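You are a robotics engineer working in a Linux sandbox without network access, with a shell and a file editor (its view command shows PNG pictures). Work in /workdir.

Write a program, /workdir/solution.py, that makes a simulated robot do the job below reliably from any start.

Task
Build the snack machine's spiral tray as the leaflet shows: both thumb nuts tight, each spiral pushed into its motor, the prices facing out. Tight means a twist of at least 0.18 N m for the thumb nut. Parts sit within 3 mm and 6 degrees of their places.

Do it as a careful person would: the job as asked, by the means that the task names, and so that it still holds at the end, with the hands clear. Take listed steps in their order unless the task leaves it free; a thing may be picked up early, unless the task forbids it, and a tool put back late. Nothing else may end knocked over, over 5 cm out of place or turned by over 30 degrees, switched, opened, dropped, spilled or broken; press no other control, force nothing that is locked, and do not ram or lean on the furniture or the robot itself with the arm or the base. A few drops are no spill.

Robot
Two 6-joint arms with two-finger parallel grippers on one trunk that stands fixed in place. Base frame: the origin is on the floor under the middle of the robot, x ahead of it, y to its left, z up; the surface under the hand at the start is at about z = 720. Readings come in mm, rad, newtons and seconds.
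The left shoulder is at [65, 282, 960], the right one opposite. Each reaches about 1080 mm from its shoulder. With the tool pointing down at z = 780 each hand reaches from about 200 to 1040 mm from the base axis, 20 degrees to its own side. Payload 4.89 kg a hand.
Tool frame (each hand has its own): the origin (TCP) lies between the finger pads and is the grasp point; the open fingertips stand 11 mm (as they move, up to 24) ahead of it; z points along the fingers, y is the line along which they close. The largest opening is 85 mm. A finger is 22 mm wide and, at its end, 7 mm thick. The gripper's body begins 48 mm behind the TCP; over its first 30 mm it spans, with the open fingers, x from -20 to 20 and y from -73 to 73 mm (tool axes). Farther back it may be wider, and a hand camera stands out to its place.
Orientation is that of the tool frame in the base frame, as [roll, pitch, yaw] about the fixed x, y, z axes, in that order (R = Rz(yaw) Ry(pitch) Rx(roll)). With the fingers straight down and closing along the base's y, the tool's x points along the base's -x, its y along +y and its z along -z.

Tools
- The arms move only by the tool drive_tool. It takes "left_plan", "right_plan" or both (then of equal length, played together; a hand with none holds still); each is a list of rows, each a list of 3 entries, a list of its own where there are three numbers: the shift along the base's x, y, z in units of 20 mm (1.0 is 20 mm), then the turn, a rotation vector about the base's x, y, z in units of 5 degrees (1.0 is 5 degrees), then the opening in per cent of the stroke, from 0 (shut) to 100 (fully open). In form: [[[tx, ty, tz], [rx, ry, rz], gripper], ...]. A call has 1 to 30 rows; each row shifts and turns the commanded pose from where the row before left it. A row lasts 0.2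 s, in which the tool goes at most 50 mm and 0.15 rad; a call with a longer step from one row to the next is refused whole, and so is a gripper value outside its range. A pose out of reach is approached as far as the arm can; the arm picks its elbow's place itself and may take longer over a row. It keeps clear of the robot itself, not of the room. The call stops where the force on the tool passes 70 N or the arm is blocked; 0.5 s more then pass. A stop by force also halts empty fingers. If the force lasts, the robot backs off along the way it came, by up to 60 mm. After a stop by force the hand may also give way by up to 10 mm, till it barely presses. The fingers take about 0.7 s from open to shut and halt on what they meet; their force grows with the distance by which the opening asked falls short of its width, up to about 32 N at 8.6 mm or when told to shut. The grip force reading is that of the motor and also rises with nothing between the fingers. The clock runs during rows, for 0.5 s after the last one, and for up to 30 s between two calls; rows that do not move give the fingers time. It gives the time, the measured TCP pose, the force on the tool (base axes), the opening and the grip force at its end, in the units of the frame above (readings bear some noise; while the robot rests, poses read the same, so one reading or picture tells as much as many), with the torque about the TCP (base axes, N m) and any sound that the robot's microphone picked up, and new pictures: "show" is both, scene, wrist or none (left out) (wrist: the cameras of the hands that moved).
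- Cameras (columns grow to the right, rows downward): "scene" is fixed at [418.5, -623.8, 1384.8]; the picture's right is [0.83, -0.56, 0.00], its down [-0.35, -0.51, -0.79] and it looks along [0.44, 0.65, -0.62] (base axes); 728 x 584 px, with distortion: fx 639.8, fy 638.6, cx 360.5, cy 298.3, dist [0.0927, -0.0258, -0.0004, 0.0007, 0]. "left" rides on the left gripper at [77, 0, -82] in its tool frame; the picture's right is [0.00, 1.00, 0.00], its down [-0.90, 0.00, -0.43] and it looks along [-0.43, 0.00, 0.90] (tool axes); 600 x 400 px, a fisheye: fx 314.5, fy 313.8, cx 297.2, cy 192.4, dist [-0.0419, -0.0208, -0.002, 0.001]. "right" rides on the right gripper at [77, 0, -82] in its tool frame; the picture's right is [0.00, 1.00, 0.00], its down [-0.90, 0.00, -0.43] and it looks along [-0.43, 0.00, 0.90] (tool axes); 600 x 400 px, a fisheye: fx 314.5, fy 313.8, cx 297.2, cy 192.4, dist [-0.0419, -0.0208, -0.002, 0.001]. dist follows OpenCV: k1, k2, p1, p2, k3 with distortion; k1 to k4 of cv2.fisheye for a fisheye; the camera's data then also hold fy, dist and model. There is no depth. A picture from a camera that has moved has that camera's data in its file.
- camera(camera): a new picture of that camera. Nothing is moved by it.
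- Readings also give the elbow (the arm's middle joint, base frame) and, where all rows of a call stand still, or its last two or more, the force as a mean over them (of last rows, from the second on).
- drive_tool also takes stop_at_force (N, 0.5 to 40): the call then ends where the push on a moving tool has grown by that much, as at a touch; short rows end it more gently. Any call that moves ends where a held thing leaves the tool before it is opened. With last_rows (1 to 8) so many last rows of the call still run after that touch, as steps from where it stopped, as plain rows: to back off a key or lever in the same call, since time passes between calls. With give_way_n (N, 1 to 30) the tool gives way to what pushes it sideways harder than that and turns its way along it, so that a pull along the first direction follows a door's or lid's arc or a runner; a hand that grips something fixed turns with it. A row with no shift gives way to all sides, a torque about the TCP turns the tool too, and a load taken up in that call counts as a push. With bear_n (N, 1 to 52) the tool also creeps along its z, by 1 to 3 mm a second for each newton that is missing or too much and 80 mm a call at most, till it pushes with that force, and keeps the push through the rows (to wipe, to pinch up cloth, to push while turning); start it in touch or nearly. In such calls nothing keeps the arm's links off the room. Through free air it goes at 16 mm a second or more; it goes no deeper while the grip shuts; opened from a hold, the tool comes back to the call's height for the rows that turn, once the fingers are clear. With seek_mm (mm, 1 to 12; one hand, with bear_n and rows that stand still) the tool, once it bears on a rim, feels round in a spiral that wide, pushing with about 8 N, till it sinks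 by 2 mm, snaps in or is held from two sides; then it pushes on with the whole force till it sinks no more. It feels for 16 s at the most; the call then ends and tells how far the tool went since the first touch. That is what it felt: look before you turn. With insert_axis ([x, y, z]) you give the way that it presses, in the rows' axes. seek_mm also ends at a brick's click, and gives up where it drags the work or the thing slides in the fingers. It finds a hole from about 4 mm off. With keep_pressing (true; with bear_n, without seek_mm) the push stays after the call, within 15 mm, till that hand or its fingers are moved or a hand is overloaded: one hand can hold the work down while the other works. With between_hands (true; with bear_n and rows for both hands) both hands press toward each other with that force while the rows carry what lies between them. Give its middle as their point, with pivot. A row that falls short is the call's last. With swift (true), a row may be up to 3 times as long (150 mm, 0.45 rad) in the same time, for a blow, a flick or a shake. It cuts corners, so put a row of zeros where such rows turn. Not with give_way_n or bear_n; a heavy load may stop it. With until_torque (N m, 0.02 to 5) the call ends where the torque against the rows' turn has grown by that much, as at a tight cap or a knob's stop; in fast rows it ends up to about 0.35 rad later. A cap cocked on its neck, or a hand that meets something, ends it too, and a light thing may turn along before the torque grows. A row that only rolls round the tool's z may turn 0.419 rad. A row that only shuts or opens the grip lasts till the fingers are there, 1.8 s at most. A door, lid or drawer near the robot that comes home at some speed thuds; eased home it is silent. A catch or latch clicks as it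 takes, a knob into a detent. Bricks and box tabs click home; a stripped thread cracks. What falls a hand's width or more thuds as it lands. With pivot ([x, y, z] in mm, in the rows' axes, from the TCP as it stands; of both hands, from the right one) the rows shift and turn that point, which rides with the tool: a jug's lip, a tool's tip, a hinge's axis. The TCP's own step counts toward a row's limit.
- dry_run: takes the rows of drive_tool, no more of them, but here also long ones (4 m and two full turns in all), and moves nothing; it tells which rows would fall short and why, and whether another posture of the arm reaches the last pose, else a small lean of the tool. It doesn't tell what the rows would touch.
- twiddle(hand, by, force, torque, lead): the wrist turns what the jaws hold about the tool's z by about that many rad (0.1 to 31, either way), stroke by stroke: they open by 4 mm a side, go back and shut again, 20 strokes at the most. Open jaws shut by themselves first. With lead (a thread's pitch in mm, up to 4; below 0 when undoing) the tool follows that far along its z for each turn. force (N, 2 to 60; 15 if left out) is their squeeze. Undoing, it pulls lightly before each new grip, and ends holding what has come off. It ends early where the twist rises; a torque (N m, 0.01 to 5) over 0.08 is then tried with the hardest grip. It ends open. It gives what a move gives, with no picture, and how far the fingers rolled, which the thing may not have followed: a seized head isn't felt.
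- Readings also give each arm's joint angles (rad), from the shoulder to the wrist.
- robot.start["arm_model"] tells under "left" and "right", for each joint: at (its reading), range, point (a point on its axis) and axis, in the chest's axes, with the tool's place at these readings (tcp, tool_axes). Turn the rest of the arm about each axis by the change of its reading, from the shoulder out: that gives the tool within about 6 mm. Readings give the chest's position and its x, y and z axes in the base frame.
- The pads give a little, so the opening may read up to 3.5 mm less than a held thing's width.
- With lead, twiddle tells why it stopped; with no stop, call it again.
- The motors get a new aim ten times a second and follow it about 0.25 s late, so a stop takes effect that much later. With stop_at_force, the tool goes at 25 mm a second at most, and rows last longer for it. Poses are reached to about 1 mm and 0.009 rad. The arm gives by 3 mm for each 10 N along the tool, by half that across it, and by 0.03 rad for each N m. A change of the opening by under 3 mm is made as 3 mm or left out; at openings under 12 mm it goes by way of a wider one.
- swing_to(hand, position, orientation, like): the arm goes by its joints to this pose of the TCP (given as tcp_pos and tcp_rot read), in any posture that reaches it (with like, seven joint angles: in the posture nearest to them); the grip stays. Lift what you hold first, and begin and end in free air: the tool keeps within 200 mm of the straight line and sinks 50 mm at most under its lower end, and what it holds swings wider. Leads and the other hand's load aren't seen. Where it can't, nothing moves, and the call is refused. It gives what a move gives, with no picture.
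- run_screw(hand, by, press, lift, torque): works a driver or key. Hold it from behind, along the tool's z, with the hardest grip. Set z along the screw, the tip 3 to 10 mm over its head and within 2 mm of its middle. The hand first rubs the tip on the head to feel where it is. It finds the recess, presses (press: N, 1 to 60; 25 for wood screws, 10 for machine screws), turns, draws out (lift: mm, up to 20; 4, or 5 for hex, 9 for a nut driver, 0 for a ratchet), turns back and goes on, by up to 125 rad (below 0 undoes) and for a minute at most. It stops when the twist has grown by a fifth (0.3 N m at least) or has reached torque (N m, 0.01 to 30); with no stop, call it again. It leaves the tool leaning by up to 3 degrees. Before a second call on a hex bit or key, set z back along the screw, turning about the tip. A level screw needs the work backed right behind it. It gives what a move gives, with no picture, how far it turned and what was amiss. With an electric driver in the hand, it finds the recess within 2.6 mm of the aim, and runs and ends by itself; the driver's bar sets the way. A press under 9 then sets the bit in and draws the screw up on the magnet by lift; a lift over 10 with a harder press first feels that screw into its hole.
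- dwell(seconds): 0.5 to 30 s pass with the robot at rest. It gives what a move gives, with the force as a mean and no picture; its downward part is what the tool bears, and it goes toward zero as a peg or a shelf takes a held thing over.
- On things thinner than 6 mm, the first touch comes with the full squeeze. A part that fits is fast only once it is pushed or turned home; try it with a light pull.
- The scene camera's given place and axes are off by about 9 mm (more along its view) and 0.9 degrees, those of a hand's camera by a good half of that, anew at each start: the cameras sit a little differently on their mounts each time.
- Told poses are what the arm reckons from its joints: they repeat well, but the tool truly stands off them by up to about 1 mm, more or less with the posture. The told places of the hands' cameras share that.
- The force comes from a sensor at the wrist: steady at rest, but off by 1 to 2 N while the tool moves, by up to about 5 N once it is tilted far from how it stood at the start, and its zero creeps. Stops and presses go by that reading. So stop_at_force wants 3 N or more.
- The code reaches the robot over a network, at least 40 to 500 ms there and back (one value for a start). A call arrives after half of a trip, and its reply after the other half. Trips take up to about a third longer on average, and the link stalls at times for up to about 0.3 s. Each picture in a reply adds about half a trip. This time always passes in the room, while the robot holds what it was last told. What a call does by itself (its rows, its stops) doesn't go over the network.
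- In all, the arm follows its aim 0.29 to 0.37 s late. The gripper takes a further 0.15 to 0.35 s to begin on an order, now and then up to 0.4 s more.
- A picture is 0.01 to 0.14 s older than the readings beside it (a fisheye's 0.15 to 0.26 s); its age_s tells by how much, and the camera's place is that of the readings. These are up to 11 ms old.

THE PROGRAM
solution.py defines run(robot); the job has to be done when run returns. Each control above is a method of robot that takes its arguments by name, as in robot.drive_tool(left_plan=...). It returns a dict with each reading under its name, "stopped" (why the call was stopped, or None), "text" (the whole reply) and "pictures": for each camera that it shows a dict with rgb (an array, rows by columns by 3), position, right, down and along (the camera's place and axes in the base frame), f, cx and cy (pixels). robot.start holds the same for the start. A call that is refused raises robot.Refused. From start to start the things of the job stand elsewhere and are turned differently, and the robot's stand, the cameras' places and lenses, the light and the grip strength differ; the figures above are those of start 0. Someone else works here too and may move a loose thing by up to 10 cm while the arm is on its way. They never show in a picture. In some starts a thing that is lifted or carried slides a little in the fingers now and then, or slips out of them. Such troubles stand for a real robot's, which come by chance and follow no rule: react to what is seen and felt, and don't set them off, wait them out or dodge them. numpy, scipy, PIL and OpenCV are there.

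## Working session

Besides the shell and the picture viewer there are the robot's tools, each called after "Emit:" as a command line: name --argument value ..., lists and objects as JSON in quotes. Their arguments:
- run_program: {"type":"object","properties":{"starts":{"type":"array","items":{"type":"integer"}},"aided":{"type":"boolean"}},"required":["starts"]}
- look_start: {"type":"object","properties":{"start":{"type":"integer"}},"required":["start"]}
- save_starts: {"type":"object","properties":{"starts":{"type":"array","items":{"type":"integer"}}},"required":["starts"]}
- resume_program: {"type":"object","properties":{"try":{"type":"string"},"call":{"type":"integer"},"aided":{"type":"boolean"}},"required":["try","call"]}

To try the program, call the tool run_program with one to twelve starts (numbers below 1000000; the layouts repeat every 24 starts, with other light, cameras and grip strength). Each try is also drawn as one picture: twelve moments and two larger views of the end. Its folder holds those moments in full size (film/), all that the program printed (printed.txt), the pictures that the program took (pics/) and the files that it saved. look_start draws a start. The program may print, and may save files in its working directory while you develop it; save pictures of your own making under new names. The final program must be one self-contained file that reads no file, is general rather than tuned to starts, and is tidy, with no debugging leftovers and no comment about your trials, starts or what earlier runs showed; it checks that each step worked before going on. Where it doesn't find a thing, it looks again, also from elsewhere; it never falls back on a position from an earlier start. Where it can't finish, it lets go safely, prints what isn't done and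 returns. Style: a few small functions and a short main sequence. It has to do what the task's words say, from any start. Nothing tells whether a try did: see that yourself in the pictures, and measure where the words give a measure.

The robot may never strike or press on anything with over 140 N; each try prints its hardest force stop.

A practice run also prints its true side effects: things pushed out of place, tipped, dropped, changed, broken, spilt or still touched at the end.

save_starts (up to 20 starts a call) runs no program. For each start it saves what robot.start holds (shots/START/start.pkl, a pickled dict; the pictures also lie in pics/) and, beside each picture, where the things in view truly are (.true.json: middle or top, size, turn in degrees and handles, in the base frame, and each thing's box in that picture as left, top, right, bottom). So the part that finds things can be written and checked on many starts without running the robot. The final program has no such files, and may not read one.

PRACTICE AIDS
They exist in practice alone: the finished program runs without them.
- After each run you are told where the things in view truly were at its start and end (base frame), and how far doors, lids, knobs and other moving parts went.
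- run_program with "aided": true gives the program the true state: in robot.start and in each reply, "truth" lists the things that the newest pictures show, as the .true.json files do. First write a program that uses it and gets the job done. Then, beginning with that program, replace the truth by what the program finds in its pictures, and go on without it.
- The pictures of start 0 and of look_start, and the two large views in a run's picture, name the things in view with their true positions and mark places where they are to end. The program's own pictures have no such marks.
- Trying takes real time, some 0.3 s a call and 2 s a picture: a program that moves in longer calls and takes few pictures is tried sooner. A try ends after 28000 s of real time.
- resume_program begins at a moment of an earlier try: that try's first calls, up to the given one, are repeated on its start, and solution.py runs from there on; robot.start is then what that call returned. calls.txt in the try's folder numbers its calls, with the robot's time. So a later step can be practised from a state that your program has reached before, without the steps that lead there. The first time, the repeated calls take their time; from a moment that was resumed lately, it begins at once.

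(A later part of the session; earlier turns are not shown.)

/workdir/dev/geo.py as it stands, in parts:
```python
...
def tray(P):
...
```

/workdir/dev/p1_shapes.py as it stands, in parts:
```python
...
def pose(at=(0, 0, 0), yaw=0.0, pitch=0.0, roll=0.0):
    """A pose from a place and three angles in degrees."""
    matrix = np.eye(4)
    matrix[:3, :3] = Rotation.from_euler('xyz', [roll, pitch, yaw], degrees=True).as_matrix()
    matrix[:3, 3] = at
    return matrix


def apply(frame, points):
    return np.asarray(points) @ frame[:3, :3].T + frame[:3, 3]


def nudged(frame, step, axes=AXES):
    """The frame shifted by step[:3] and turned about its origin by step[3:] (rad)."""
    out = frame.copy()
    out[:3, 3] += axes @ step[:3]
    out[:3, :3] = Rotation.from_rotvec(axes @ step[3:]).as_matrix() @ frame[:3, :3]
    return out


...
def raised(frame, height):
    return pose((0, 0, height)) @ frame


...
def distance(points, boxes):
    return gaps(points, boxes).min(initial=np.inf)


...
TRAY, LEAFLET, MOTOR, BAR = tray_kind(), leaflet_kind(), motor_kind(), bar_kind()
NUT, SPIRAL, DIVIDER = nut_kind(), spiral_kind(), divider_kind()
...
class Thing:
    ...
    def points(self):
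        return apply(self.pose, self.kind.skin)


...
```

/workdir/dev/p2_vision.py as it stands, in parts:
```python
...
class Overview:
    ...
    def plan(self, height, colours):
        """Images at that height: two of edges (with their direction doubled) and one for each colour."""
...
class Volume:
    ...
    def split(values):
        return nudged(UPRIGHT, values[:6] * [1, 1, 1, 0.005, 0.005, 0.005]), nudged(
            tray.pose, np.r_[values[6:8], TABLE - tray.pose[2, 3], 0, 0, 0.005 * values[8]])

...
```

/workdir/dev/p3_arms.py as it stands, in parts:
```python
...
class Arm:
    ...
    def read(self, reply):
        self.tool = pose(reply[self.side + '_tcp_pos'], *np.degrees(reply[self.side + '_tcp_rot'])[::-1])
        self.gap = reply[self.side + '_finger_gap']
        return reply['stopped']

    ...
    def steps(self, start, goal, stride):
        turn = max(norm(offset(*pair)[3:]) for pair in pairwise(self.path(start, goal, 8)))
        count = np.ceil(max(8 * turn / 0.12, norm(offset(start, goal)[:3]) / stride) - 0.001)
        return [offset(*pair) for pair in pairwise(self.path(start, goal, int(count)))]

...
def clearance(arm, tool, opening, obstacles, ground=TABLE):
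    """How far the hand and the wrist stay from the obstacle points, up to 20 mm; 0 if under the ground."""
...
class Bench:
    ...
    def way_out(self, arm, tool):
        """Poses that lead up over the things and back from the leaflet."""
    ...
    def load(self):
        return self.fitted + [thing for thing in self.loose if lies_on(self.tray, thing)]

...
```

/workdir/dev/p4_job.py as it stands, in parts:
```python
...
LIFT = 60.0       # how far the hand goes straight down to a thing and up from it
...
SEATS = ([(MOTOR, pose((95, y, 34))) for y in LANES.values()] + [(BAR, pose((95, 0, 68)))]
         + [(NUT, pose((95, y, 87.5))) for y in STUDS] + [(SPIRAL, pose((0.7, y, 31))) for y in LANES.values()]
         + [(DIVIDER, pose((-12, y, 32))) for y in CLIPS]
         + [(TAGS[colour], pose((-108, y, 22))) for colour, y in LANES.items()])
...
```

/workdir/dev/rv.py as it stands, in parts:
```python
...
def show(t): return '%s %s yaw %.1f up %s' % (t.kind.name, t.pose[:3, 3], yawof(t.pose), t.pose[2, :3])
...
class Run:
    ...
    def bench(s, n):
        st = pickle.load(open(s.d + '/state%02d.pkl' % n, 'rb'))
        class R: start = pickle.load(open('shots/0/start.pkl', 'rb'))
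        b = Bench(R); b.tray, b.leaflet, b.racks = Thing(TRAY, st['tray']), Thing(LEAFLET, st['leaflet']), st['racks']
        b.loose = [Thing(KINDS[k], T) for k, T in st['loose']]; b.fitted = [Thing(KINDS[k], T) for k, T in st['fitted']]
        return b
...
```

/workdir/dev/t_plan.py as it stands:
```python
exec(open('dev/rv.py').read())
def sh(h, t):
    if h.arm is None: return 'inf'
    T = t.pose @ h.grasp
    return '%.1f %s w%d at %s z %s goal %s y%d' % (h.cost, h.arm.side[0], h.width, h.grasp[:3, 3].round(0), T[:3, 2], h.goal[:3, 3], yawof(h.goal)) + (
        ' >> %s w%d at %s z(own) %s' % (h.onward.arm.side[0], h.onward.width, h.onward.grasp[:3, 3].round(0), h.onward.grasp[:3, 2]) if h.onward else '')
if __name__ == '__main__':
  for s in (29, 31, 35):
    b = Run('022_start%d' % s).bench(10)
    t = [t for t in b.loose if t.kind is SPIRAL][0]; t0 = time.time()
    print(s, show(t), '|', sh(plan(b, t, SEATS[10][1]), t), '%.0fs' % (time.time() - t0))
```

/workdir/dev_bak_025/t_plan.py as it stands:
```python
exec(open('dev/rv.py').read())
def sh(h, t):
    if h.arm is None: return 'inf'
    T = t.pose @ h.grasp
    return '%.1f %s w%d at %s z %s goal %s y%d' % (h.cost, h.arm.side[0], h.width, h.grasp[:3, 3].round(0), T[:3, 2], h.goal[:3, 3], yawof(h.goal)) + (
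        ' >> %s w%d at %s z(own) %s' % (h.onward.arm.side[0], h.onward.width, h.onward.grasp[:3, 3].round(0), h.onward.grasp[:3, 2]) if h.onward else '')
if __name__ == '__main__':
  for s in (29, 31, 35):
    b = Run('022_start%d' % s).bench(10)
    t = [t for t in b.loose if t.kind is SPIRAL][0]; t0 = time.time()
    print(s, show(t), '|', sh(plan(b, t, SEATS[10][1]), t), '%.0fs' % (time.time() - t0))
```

```bash
cd /workdir && sed -n 194,299p runs/026_start46/printed.txt | grep -v -E "^    [^s]" | cut -c1-230
```

```text
1176 c423 p104 === install spiral [   0.7 -112.5   31. ]
1194 c428 p106 examine (spiral[1115.6  426.4  744.7] y162.7 up0.99, 0.56) moved [-0.7 -0.2  1.2 -8.   2.3  0.2]
1194 c428 p106 plan hop 13.2 left w50 goal[ -20.3 -112.5   31. ] y0 tilt 28 at [67.  10.9 16.7] [6s]
1213 c431 p107 spiral above 0.62 [ 0.2 -0.2 -0.  -0.  -0.  -0. ]
1215 c432 p107 settle [1045.   424.   797.1] err [ 0.  -0.3 -0.3 -0.1  0.   0.2] 
1218 c433 p107 feel [  4.5  14.3 -33.6] left -0.1 F [ 0.8 -0.6 -0.6] M [ 9.  7. 11.] gap 59.3 
1220 c435 p107 jaws gap 49.8 F [ 0.8 -0.6 -0.4] 
1228 c437 p107 read stopped in row 25 (left hand): the force on the tool passed its limit at 73 N (the reading  
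1229 c438 p107 jaws gap 0.0 F [0.7 0.6 0.6] 
1229 c438 p107 put_down spiral[777.1 150.7 744.7] y162.7 up0.99 
Trouble: the left arm did not arrive (stopped in row 25 (left hand): the force on the tool passed its limit at 73 N (the readings are from after the stop); the commanded pose is now the measured one).
1266 c463 p118 tray tra 0.74 [-0.  -0.   0.1  0.  -0.1 -0. ]; tra 0.74 [-0.1 -0.   0.2  0.  -0.  -0. ]; tra 0.74 [-0.1  0.   0.1  0.  -0.  -0. ] tray[695.2 191.2 720.2] y-1.2 up1.00
1286 c472 p122 search (spiral[745.4 255.5 797.4] y179.6 up0.11, 0.28) [25s]
1286 c472 p122 survey 
    spiral[1021.5  169.2  744.6] y88.7 up-0.29 [36s]
1286 c472 p122 === install spiral [   0.7 -112.5   31. ]
1325 c476 p124 examine (spiral[1020.9  162.9  742.9] y90.5 up0.98, 0.49) moved [ -0.6  -6.2  -1.8   1.5 -96.2  -1.7]
1325 c476 p124 plan hop 5.3 left w50 goal[   0.7 -112.5   31. ] y0 tilt 33 at [57.5 13.5 15.6] 
1330 c478 p125 spiral above 0.49 [-0.4 -0.3 -0.  -0.  -0.  -1.1]
1337 c483 p125 settle [992.3 219.5 795.9] err [-0.9  0.2  0.3  0.3 -0.4  0.4] 
1339 c484 p125 feel [ 18.8  -0.4 -32.6] left -1.1 F [ 0.7 -0.9  0.6] M [ 3. 11. 14.] gap 58.9 
1343 c486 p125 jaws gap 42.9 F [-1.2  0.5  8.8] 
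Trouble: the jaws missed the spiral.
1382 c511 p136 tray tra 0.74 [ 0.  0.  0. -0. -0. -0.]; tra 0.75 [ 0.1  0.4 -0.   0.  -0.   0. ]; tra 0.75 [ 0.   0.4 -0.1  0.  -0.   0. ] tray[695.2 191.5 720. ] y-1.2 up1.00
1401 c520 p140 search (spiral[724.1 259.9 835.2] y53.8 up-0.23, 0.31) [24s]
1451 c529 p144 search (spiral[946.7 251.9 864.2] y167.3 up0.43, 0.32) [26s]
1451 c529 p144 survey 
    spiral[1029.6  168.5  743.7] y91.4 up-0.57 [58s]
1451 c529 p144 === install spiral [   0.7 -112.5   31. ]
1489 c533 p146 examine (spiral[1029.6  167.9  744.7] y91.6 up-0.50, 0.63) moved [ 0.1 -0.5  1.  -0.6 -4.6  0.1]
1489 c533 p146 plan hop 5.4 left w50 goal[   0.7 -112.5   31. ] y0 tilt 33 at [ 56.1  10.  -17.2] 
1496 c535 p147 spiral above 0.56 [-0.7 -0.4  0.   0.  -0.  -0.3]
1503 c540 p147 settle [999.2 222.9 793.7] err [-0.3  0.2  0.2 -0.2 -0.2 -0. ] 
1505 c541 p147 feel [ 18.6   0.6 -32.3] left -0.3 F [ 1.  -0.4  0.5] M [ 0. 15. 13.] gap 59.3 
1508 c543 p147 jaws gap 49.0 F [ 0.6 -1.   0.7] 
1516 c546 p148 sight spi 0.63 [ 0.  -0.6 -0.  -0.  -0.1 -0.2]; spi 0.69 [-0.4 -0.3  1.9 -0.  -1.8 -0.1]; spi 0.68 [-0.5 -0.3  2.1 -0.  -1.6 -0.1]; tra 0.57 [-0.  -0.  -0.4  0.  -0.  -0. ]; tra 0.62 [-1.  -0.4  0.4 -0.   0.  -0. ];
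1518 c548 p149 sight spi 0.54 [ 0.1 -1.4  0.  -0.   0.1 -0.1]; spi 0.67 [ 0.5 -0.4  0.4 -0.1  1.2 -0.3]; spi 0.60 [-0.3 -2.   1.6 -0.1  1.  -0.5]; tra 0.56 [-0.   0.  -0.6  0.   0.   0. ]; tra 0.61 [-1.7  0.1 -0.1 -0.   0.  -0.1];
1525 c553 p149 settle [729.5  79.6 780.5] err [-0.3  0.3 -0.4 -0.4  0.1  0.1] 
1527 c554 p149 feel [ -0.   -0.  -15.6] left 9.4 F [ 1.5 -0.1  0.7] M [-1. 18.  3.] gap 47.9 
1534 c556 p149 feel [33.  -0.7 -0. ] left 10.0 F [ 0.2 -0.6  0.9] M [-2. 14. -2.] gap 47.5 
1549 c562 p151 tray tra 0.70 [-0.  -0.   0.3  0.   0.1 -0. ]; tra 0.72 [-0.2 -0.1  0.3  0.   0.  -0. ]; tra 0.68 [-0.4 -0.2 -0.1  0.   0.  -0. ] tray[695.  191.4 720.3] y-1.2 up1.00
1549 c562 p151 examine (spiral[706.5  80.1 749. ] y-0.3 up1.00, 0.57) moved [  13.1    1.2   -2.2 -154.3    1.8   -0.6]
1549 c562 p151 plan hop 6.2 right w50 goal[   0.7 -112.5   31. ] y0 tilt 45 at [42.2 -1.5 19.7] [8s]
1571 c566 p152 spiral above 0.00 [ 0.6 -1.5  0.   0.  -0.   0. ]
Trouble: the spiral has been moved.
1611 c591 p163 tray tra 0.71 [ 0.  -0.   0.4  0.   0.   0. ]; tra 0.73 [ 0.1 -0.4  0.3 -0.  -0.   0. ]; tra 0.72 [-0.  -0.4  0.2 -0.   0.   0. ] tray[695.1 191.  720.3] y-1.2 up1.00
1625 c599 p167 search (spiral[676.3  84.3 751.9] y170.3 up-0.10, 0.45) [27s]
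1677 c608 p171 search (spiral[946.6 252.3 859.6] y167.8 up0.98, 0.28) [24s]
1720 c617 p175 search (spiral[692.   79.4 750.3] y-1.2 up-0.72, 0.65) [26s]
1720 c617 p175 survey 
    spiral[692.2  79.5 750.4] y-1.1 up-0.77 [91s]
1720 c617 p175 === install spiral [   0.7 -112.5   31. ]
1761 c621 p177 tray tra 0.69 [ 0.   0.   0.1  0.   0.  -0. ]; tra 0.72 [ 0.1  0.4  0.1  0.1  0.1 -0.1]; tra 0.68 [-0.2  0.4 -0.6 -0.   0.  -0. ] tray[695.2 191.4 720.1] y-1.3 up1.00
1761 c621 p177 examine (spiral[706.5  80.5 749. ] y-0.4 up1.00, 0.58) moved [  14.3    0.6   -1.  -145.2    1.5   -2.3]
1761 c621 p177 plan hop 7.4 left w50 goal[   0.7 -112.5   31. ] y0 tilt 38 at [46.3 -1.8 20.6] [10s]
1776 c623 p178 spiral above 0.00 [ 1.7 -1.1  0.   0.  -0.  -1. ]
Trouble: the spiral has been moved.
1812 c648 p189 tray tra 0.71 [ 0. -0. -0.  0. -0.  0.]; tra 0.72 [ 0.1 -0.2 -0.1  0.  -0.   0. ]; tra 0.72 [ 0.  -0.2 -0.1  0.  -0.   0. ] tray[695.3 191.2 719.9] y-1.2 up1.00
1832 c657 p193 search (spiral[667.4  86.  749.9] y171.7 up0.93, 0.44) [26s]
1883 c666 p197 search (spiral[945.5 252.9 877.7] y168.5 up0.98, 0.31) [21s]
1924 c675 p201 search (spiral[692.5  79.4 750.4] y-1.0 up-0.85, 0.65) [25s]
1924 c675 p201 survey 
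    spiral[671.8  83.8 750. ] y174.3 up0.95 [96s]
1924 c675 p201 === install spiral [   0.7 -112.5   31. ]
1958 c679 p203 tray tra 0.63 [-0.   0.   0.2 -0.   0.   0. ]; tra 0.65 [-0.3  0.   0.3  0.   0.   0.1]; tra 0.63 [-0.3  0.1 -0.1 -0.   0.   0. ] tray[695.  191.2 720.3] y-1.2 up1.00
1958 c679 p203 examine (spiral[671.6  84.1 750.2] y176.2 up0.96, 0.38) moved [ 0.   0.3 -0.2 -2.1 -0.6  1.7]
1968 c683 p205 tray tra 0.69 [-0.   0.   0.2 -0.   0.1 -0. ]; tra 0.69 [-0.1  0.2  0.2  0.   0.1  0. ]; tra 0.69 [-0.1  0.2  0.1  0.   0.1  0. ] tray[695.  191.4 720.2] y-1.2 up1.00
1968 c683 p205 examine (spiral[658.4  81.6 748.6] y176.6 up-0.98, 0.32) moved [-13.3  -2.4  -1.7 150.4 -12.    9.6]
1968 c683 p205 search (spiral[692.2  79.6 750.5] y-1.0 up-0.80, 0.66) [30s]
1968 c683 p205 === install divider [-12.  75.  32.]
```

```bash
cd /workdir && python - <<'E'
import json,glob
for s in range(24):
    seen={}
    for f in glob.glob('shots/%d/**/*.true.json'%s,recursive=True):
        for t in json.load(open(f))['things']:
            if t['name']=='wire spiral': seen[tuple(t['centre'])]=t
    print(s,[(t['tilt']) for t in seen.values()],end='; ')
print(); print(list(seen.values())[0])
E
grep -h "heard" runs/026_start*/printed.txt | sed 's/.*heard/heard/' | sort | uniq -c | sort -rn | head; ls runs/026_start46/film; sed -n 435,439p runs/026_start46/calls.txt | cut -c1-300
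```

```text
0 [0, 0, 0, 0]; 1 [0, 0, 1, 0]; 2 [0, 0, 0, 0]; 3 [0, 0, 0, 0]; 4 [0, 0, 0, 12]; 5 [0, 0, 0, 0]; 6 [0, 0, 0, 0]; 7 [0, 0, 0, 0]; 8 [0, 0, 0, 0]; 9 [0, 0, 0, 0]; 10 [0, 0, 0, 0]; 11 [0, 0, 0, 0]; 12 [0, 0, 0, 0]; 13 [0, 0, 0, 9]; 14 [0, 0, 0, 3]; 15 [0, 0, 0, 0]; 16 [0, 0, 0, 0]; 17 [0, 0, 0, 0]; 18 [0, 0, 0, 0]; 19 [0, 0, 0, 9]; 20 [0, 0, 0, 2]; 21 [0, 0, 0, 0]; 22 [0, 0, 0, 0]; 23 [0, 0, 0, 0]; 
{'name': 'wire spiral', 'centre': [649.0, 486.0, 750.0], 'size': [51.0, 167.0, 50.0], 'yaw': 179.0, 'tilt': 0, 'foot_top_z': [725.0, 776.0], 'box': [324, 195, 454, 240]}
      2 heard: thud 
00_0s.png
01_57s.png
02_126s.png
03_207s.png
04_298s.png
05_466s.png
06_735s.png
07_1161s.png
08_1393s.png
09_1754s.png
10_2069s.png
11_2456s.png
435 1220.6 s drive_tool
436 1222.4 s drive_tool
437 1228.0 s drive_tool
438 1229.7 s drive_tool
439 1231.5 s drive_tool
```

```bash
cd /workdir && cat > /tmp/t.py <<'E'
exec(open('dev/t_plan.py').read().split("if __name__")[0])
R = Run('026_start46'); b = R.bench(10); arm = b.arms[0]
print(show(b.leaflet), show(b.tray))
t = Thing(SPIRAL, pose((1115.6, 426.4, 744.7), 162.7, 0, -8)); b.loose = [x for x in b.loose if x.kind is not SPIRAL] + [t]
h = plan(b, t, SEATS[10][1]); print(sh(h, t))
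start = raised(t.pose @ h.grasp, LIFT); goal = raised(b.tray.pose @ h.goal @ h.grasp, LIFT + 20); arm.opening = 0
way = [start, *b.way_out(arm, start), *b.way_out(arm, goal)[::-1], goal]; T = start; n = 0
for p in pairwise(way):
    for s in arm.steps(*p, 40):
        T = nudged(T, s); n += 1; P = apply(T @ inv(h.grasp), SPIRAL.skin)
        print(n, T[:3, 3].round(0), T[:3, 2], 'low %.0f leaflet %.0f' % (P[:, 2].min(), distance(apply(inv(b.leaflet.pose), P), LEAFLET.boxes)), 'hand %.0f' % clearance(arm, T, 50, b.leaflet.points()))
    print('-')
E
python /tmp/t.py
```

```text
leaflet [1047.87  112.36  718.8 ] yaw -1.9 up [-0.01 -0.01  1.  ] tray [695.29 191.17 719.92] yaw -1.2 up [0. 0. 1.]
13.2 l w50 at [67.  6. 19.] z [ 0.36  0.3  -0.88] goal [ -20.3 -112.5   31. ] y0
1 [1047.  438.  859.] [ 0.36  0.3  -0.88] low 816 leaflet 61 hand 20
2 [1044.  438.  895.] [ 0.36  0.3  -0.88] low 852 leaflet 61 hand 20
-
3 [1007.  440.  895.] [ 0.36  0.3  -0.88] low 852 leaflet 61 hand 20
4 [970. 441. 896.] [ 0.36  0.3  -0.88] low 852 leaflet 66 hand 20
-
5 [961. 426. 896.] [ 0.34  0.29 -0.89] low 843 leaflet 48 hand 20
6 [952. 412. 896.] [ 0.32  0.29 -0.9 ] low 834 leaflet 40 hand 20
7 [942. 397. 896.] [ 0.3   0.28 -0.91] low 826 leaflet 39 hand 20
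8 [933. 382. 896.] [ 0.27  0.28 -0.92] low 818 leaflet 45 hand 20
9 [924. 368. 896.] [ 0.25  0.27 -0.93] low 811 leaflet 58 hand 20
10 [915. 353. 895.] [ 0.22  0.26 -0.94] low 804 leaflet 72 hand 20
11 [905. 339. 895.] [ 0.2   0.26 -0.95] low 799 leaflet 88 hand 20
12 [896. 324. 895.] [ 0.17  0.25 -0.95] low 795 leaflet 106 hand 20
13 [887. 309. 895.] [ 0.15  0.24 -0.96] low 791 leaflet 124 hand 20
14 [878. 295. 895.] [ 0.12  0.23 -0.96] low 789 leaflet 145 hand 20
15 [869. 280. 895.] [ 0.1   0.23 -0.97] low 788 leaflet 167 hand 20
16 [859. 266. 895.] [ 0.07  0.22 -0.97] low 789 leaflet 191 hand 20
17 [850. 251. 895.] [ 0.04  0.21 -0.98] low 790 leaflet 213 hand 20
18 [841. 236. 895.] [ 0.02  0.2  -0.98] low 792 leaflet 223 hand 20
19 [832. 222. 895.] [-0.01  0.19 -0.98] low 795 leaflet 230 hand 20
20 [822. 207. 895.] [-0.03  0.18 -0.98] low 799 leaflet 237 hand 20
21 [813. 192. 895.] [-0.06  0.18 -0.98] low 804 leaflet 244 hand 20
22 [804. 178. 895.] [-0.09  0.17 -0.98] low 809 leaflet 252 hand 20
23 [795. 163. 895.] [-0.11  0.16 -0.98] low 815 leaflet 261 hand 20
24 [785. 149. 895.] [-0.14  0.15 -0.98] low 821 leaflet 269 hand 20
25 [776. 134. 895.] [-0.16  0.14 -0.98] low 827 leaflet 278 hand 20
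26 [767. 119. 895.] [-0.19  0.13 -0.97] low 834 leaflet 287 hand 20
27 [758. 105. 895.] [-0.21  0.12 -0.97] low 839 leaflet 294 hand 20
28 [749.  90. 895.] [-0.23  0.12 -0.97] low 845 leaflet 302 hand 20
29 [739.  76. 895.] [-0.26  0.11 -0.96] low 850 leaflet 310 hand 20
-
-
30 [739.  76. 873.] [-0.26  0.11 -0.96] low 828 leaflet 301 hand 20
31 [739.  76. 851.] [-0.26  0.11 -0.96] low 806 leaflet 294 hand 20
-
```

```bash
cd /workdir && grep -B7 -A1 "not arrive (None)" runs/026_start43/printed.txt | cut -c1-200; echo; grep -B8 "motor is not where" runs/026_start33/printed.txt | grep -v "^    " | cut -c1-200; echo; grep -B5 -A9 "has been moved" runs/026_start28/printed.txt | grep -v "^    [^s]"| cut -c1-200; echo; grep -B24 "does not go in" runs/026_start37/printed.txt | grep -v -E "^    |settle"| cut -c1-170
```

```text
2216 c898 p234 feel [  0.   -0.2 -21.8] left -0.2 F [ 1.5 -0.3 -2.2] M [ 2. -6. -2.] gap 61.1 
2219 c900 p234 jaws gap 52.0 F [ 1.2 -0.4 -1.7] 
2229 c904 p235 sight gre 0.23 [-0. -1. -0. -0. -0.  0.]; gre 0.60 [-4.7 -0.7  5.7  0.   7.4 -0. ]; ..22..; gre 0.57 [-1.6 -0.4  1.9 -0.   1.4 -0. ]; tra 0.67 [-0.   0.  -0.9  0.   0.   0. ]; tra 0.71 
2232 c906 p235 jaws gap 52.0 F [-0.4 -1.1  0.9] 
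2244 c910 p235 settle [956.3 -54.  801.7] err [ 0.1  0.1  0.1  0.  -0.2 -0.2] 
2249 c911 p235 feel [ -0.   -0.  -41.1] left 6.0 F [ 1.1 -0.6 -2.3] M [  4. -14.  -2.] gap 52.0 
2249 c911 p235 put_down green tag[962.6 -54.4 743.7] y1.7 up1.00 
Trouble: the left arm did not arrive (None).
2288 c936 p246 tray tra 0.66 [-0.  -0.  -0.3  0.  -0.  -0. ]; tra 0.67 [-0.  -0.5 -0.5  0.   0.  -0.1]; tra 0.53 [ 1.  -0.3 -0.6  0.   0.1 -0.3] tray[697.  186.  719.5] y-177.0 up1.00

 174 c78 p27 feel [ -0.   -0.  -26.3] left -0.9 F [0.2 0.1 0.3] M [-2.  4.  0.] gap 19.2 
 176 c79 p27 jaws gap 10.8 F [ 0.1 -1.1  0.3] 
 180 c80 p27 feel [-93.6   0.    0. ] left 3.8 F [10.1  0.7  0. ] M [ -6. -20. -11.] gap 10.8 
 188 c85 p28 tray tra 0.38 [ 0.  -0.   2.5  0.1 -0.  -0. ]; tra 0.81 [ 2.4  1.   0.   0.  -0.  -0.5]; tra 0.80 [ 2.3  1.   0.   0.  -0.  -0.5] tray[708.5 231.4 720. ] y-173.7 up1.00
 188 c85 p28 === install motor [ 95.  112.5  34. ]
 199 c89 p30 examine (motor[ 518.2 -108.7  742.2] y-179.2 up-0.01, 0.16) moved [   1.3   -0.7    0.5   -0.8 -180.    -2.5]
 205 c93 p32 examine (motor[ 518.8 -106.   745.6] y179.7 up0.01, 0.28) moved [  2.    2.    3.9   2.3 179.2   0.1]
 205 c93 p32 search (motor[463.9 -10.9 819.9] y179.5 up0.02, 0.37) [11s]
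Trouble: the motor is not where it was.
--
 267 c124 p47 === install motor [ 95.  112.5  34. ]
 307 c129 p49 examine (motor[518.3 409.7 743.9] y-0.0 up0.00, 0.14) moved [  0.4   3.3  -1.9  -0.8 176.6   7.2]
 315 c133 p51 examine (motor[518.1 408.7 746.9] y-179.3 up0.08, 0.21) moved [   0.2    2.3    1.1 -179.1   -2.4   17.6]
 315 c133 p51 search (motor[468.9 303.7 813.3] y-0.2 up-0.10, 0.33) [11s]
Trouble: the motor is not where it was.

1258 c477 p114 examine (spiral[697.6  88.5 750.3] y1.5 up0.98, 0.59) moved [ 0.4 -0.6 -1.   2.9 -0.2  0.2]
1258 c477 p114 === install spiral [   0.7 -112.5   31. ]
1269 c481 p116 examine (spiral[925.1 487.4 746.9] y-124.0 up0.99, 0.50) moved [ -4.    2.3  -0.6  -7.9 -10.5   0. ]
1269 c481 p116 plan hop 1.8 left w50 goal[   0.7 -112.5   31. ] y0 tilt 15 at [57.8  2.  17.1] 
1276 c483 p117 spiral above 0.06 [ 0.2 -0.8  0.  -0.   0.   0.3]
Trouble: the spiral has been moved.
1311 c508 p128 tray tra 0.64 [-0.  -0.  -0.3  0.1 -0.1  0. ]; tra 0.67 [-0.4 -0.6 -0.   0.   0.  -0. ]; tra 0.67 [-0.4 -0.6 -0.   0.   0.  -0. ] tray[695.2 126.  720. ] y1.3 up1.00
1336 c518 p132 search (spiral[1040.4  485.9  745. ] y-65.9 up0.87, 0.57) [28s]
1336 c518 p132 survey 

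 222 c91 p37 === install bar [ 0.  0. 12.]
 257 c95 p39 examine (bar[632.9 222.7 725.3] y-179.5 up-1.00, 0.69) moved [-0.   0.1 -0.2 -0.1 -0.1 -0. ]
 257 c95 p39 plan hop 1.3 left w30 goal[ 0.  0. 12.] y180 tilt 15 at [  0.   -4.8 -21.9] 
 269 c98 p40 bar above 0.44 [-1.3  3.4  0.  -0.   0.   0.3]
 276 c102 p40 feel [ -0.3  -0.  -15.2] left -0.1 F [-0.6 -0.5  0.5] M [ 5. -6.  3.] gap 38.8 
 280 c104 p40 jaws gap 30.0 F [-0.6 -0.4  0.8] 
 285 c107 p41 sight bar 0.43 [-0.   0.2 -0.  -0.   0.   0.1]; bar 0.48 [-0.1  0.3 -1.6 -0.  -0.4  0.1]; ..22..; bar 0.46 [ -3.3   0.2 -12.6  -0.    9.2   0.1]; tra 0.79 [
 288 c109 p42 sight bar 0.41 [-0.   0.3 -0.  -0.  -0.   0. ]; bar 0.50 [-0.4  0.4 -2.4  0.  -2.4 -0. ]; ..22..; bar 0.48 [  0.7   0.4 -12.2  -0.    7.    0. ]; tra 0.81 [
 294 c112 p42 feel [ -0.   -0.  -16.2] left 11.3 F [-0.3 -0.4 -1. ] M [4. 0. 1.] gap 30.0 
 296 c114 p43 sight bar 0.33 [ 0.   0.2 -0.  -0.  -0.   0. ]; bar 0.47 [ 0.3  0.2 -2.9  0.  -5.  -0. ]; ..22..; bar 0.47 [  3.    0.2 -12.2   0.    4.6  -0. ]; tra 0.81 [
 303 c118 p43 feel [ -0.   -0.  -15.7] left 13.1 F [-0.5 -0.2 -1.6] M [10. -7.  1.] gap 30.0 
 304 c120 p44 sight bar 0.30 [-0.   0.8 -0.  -0.  -0.   0. ]; bar 0.48 [  0.    0.5  -3.6   0.  -10.2  -0.1]; ..22..; bar 0.49 [  3.2   0.4 -12.9  -0.    0.3   0. ]; tra 
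 315 c126 p44 feel [ -0.  -0. -16.] left 11.3 F [-0.2 -0.1 -1.8] M [12. -1.  3.] gap 30.0 
 316 c128 p45 sight bar 0.34 [ 0.   0.4  0.   0.  -0.  -0. ]; bar 0.48 [ 1.3  0.3 -2.   0.  -5.7 -0.1]; ..22..; bar 0.47 [  3.4   0.4 -11.4   0.    4.4  -0. ]; tra 0.81 [
 326 c134 p45 feel [ -0.   -0.  -15.8] left 13.0 F [-0.8 -0.5 -1.6] M [11. -8. -3.] gap 30.0 
 327 c135 p45 jaws gap 30.0 F [-0.8  0.2 -0.1] 
 338 c139 p45 feel [ -0.   -0.  -15.7] left 6.0 F [-0.4 -0.6 -1.8] M [26. -4.  1.] gap 30.0 
 338 c139 p45 put_down bar[631.6 226.1 725.3] y-179.3 up-1.00 
Trouble: the bar does not go in.
```

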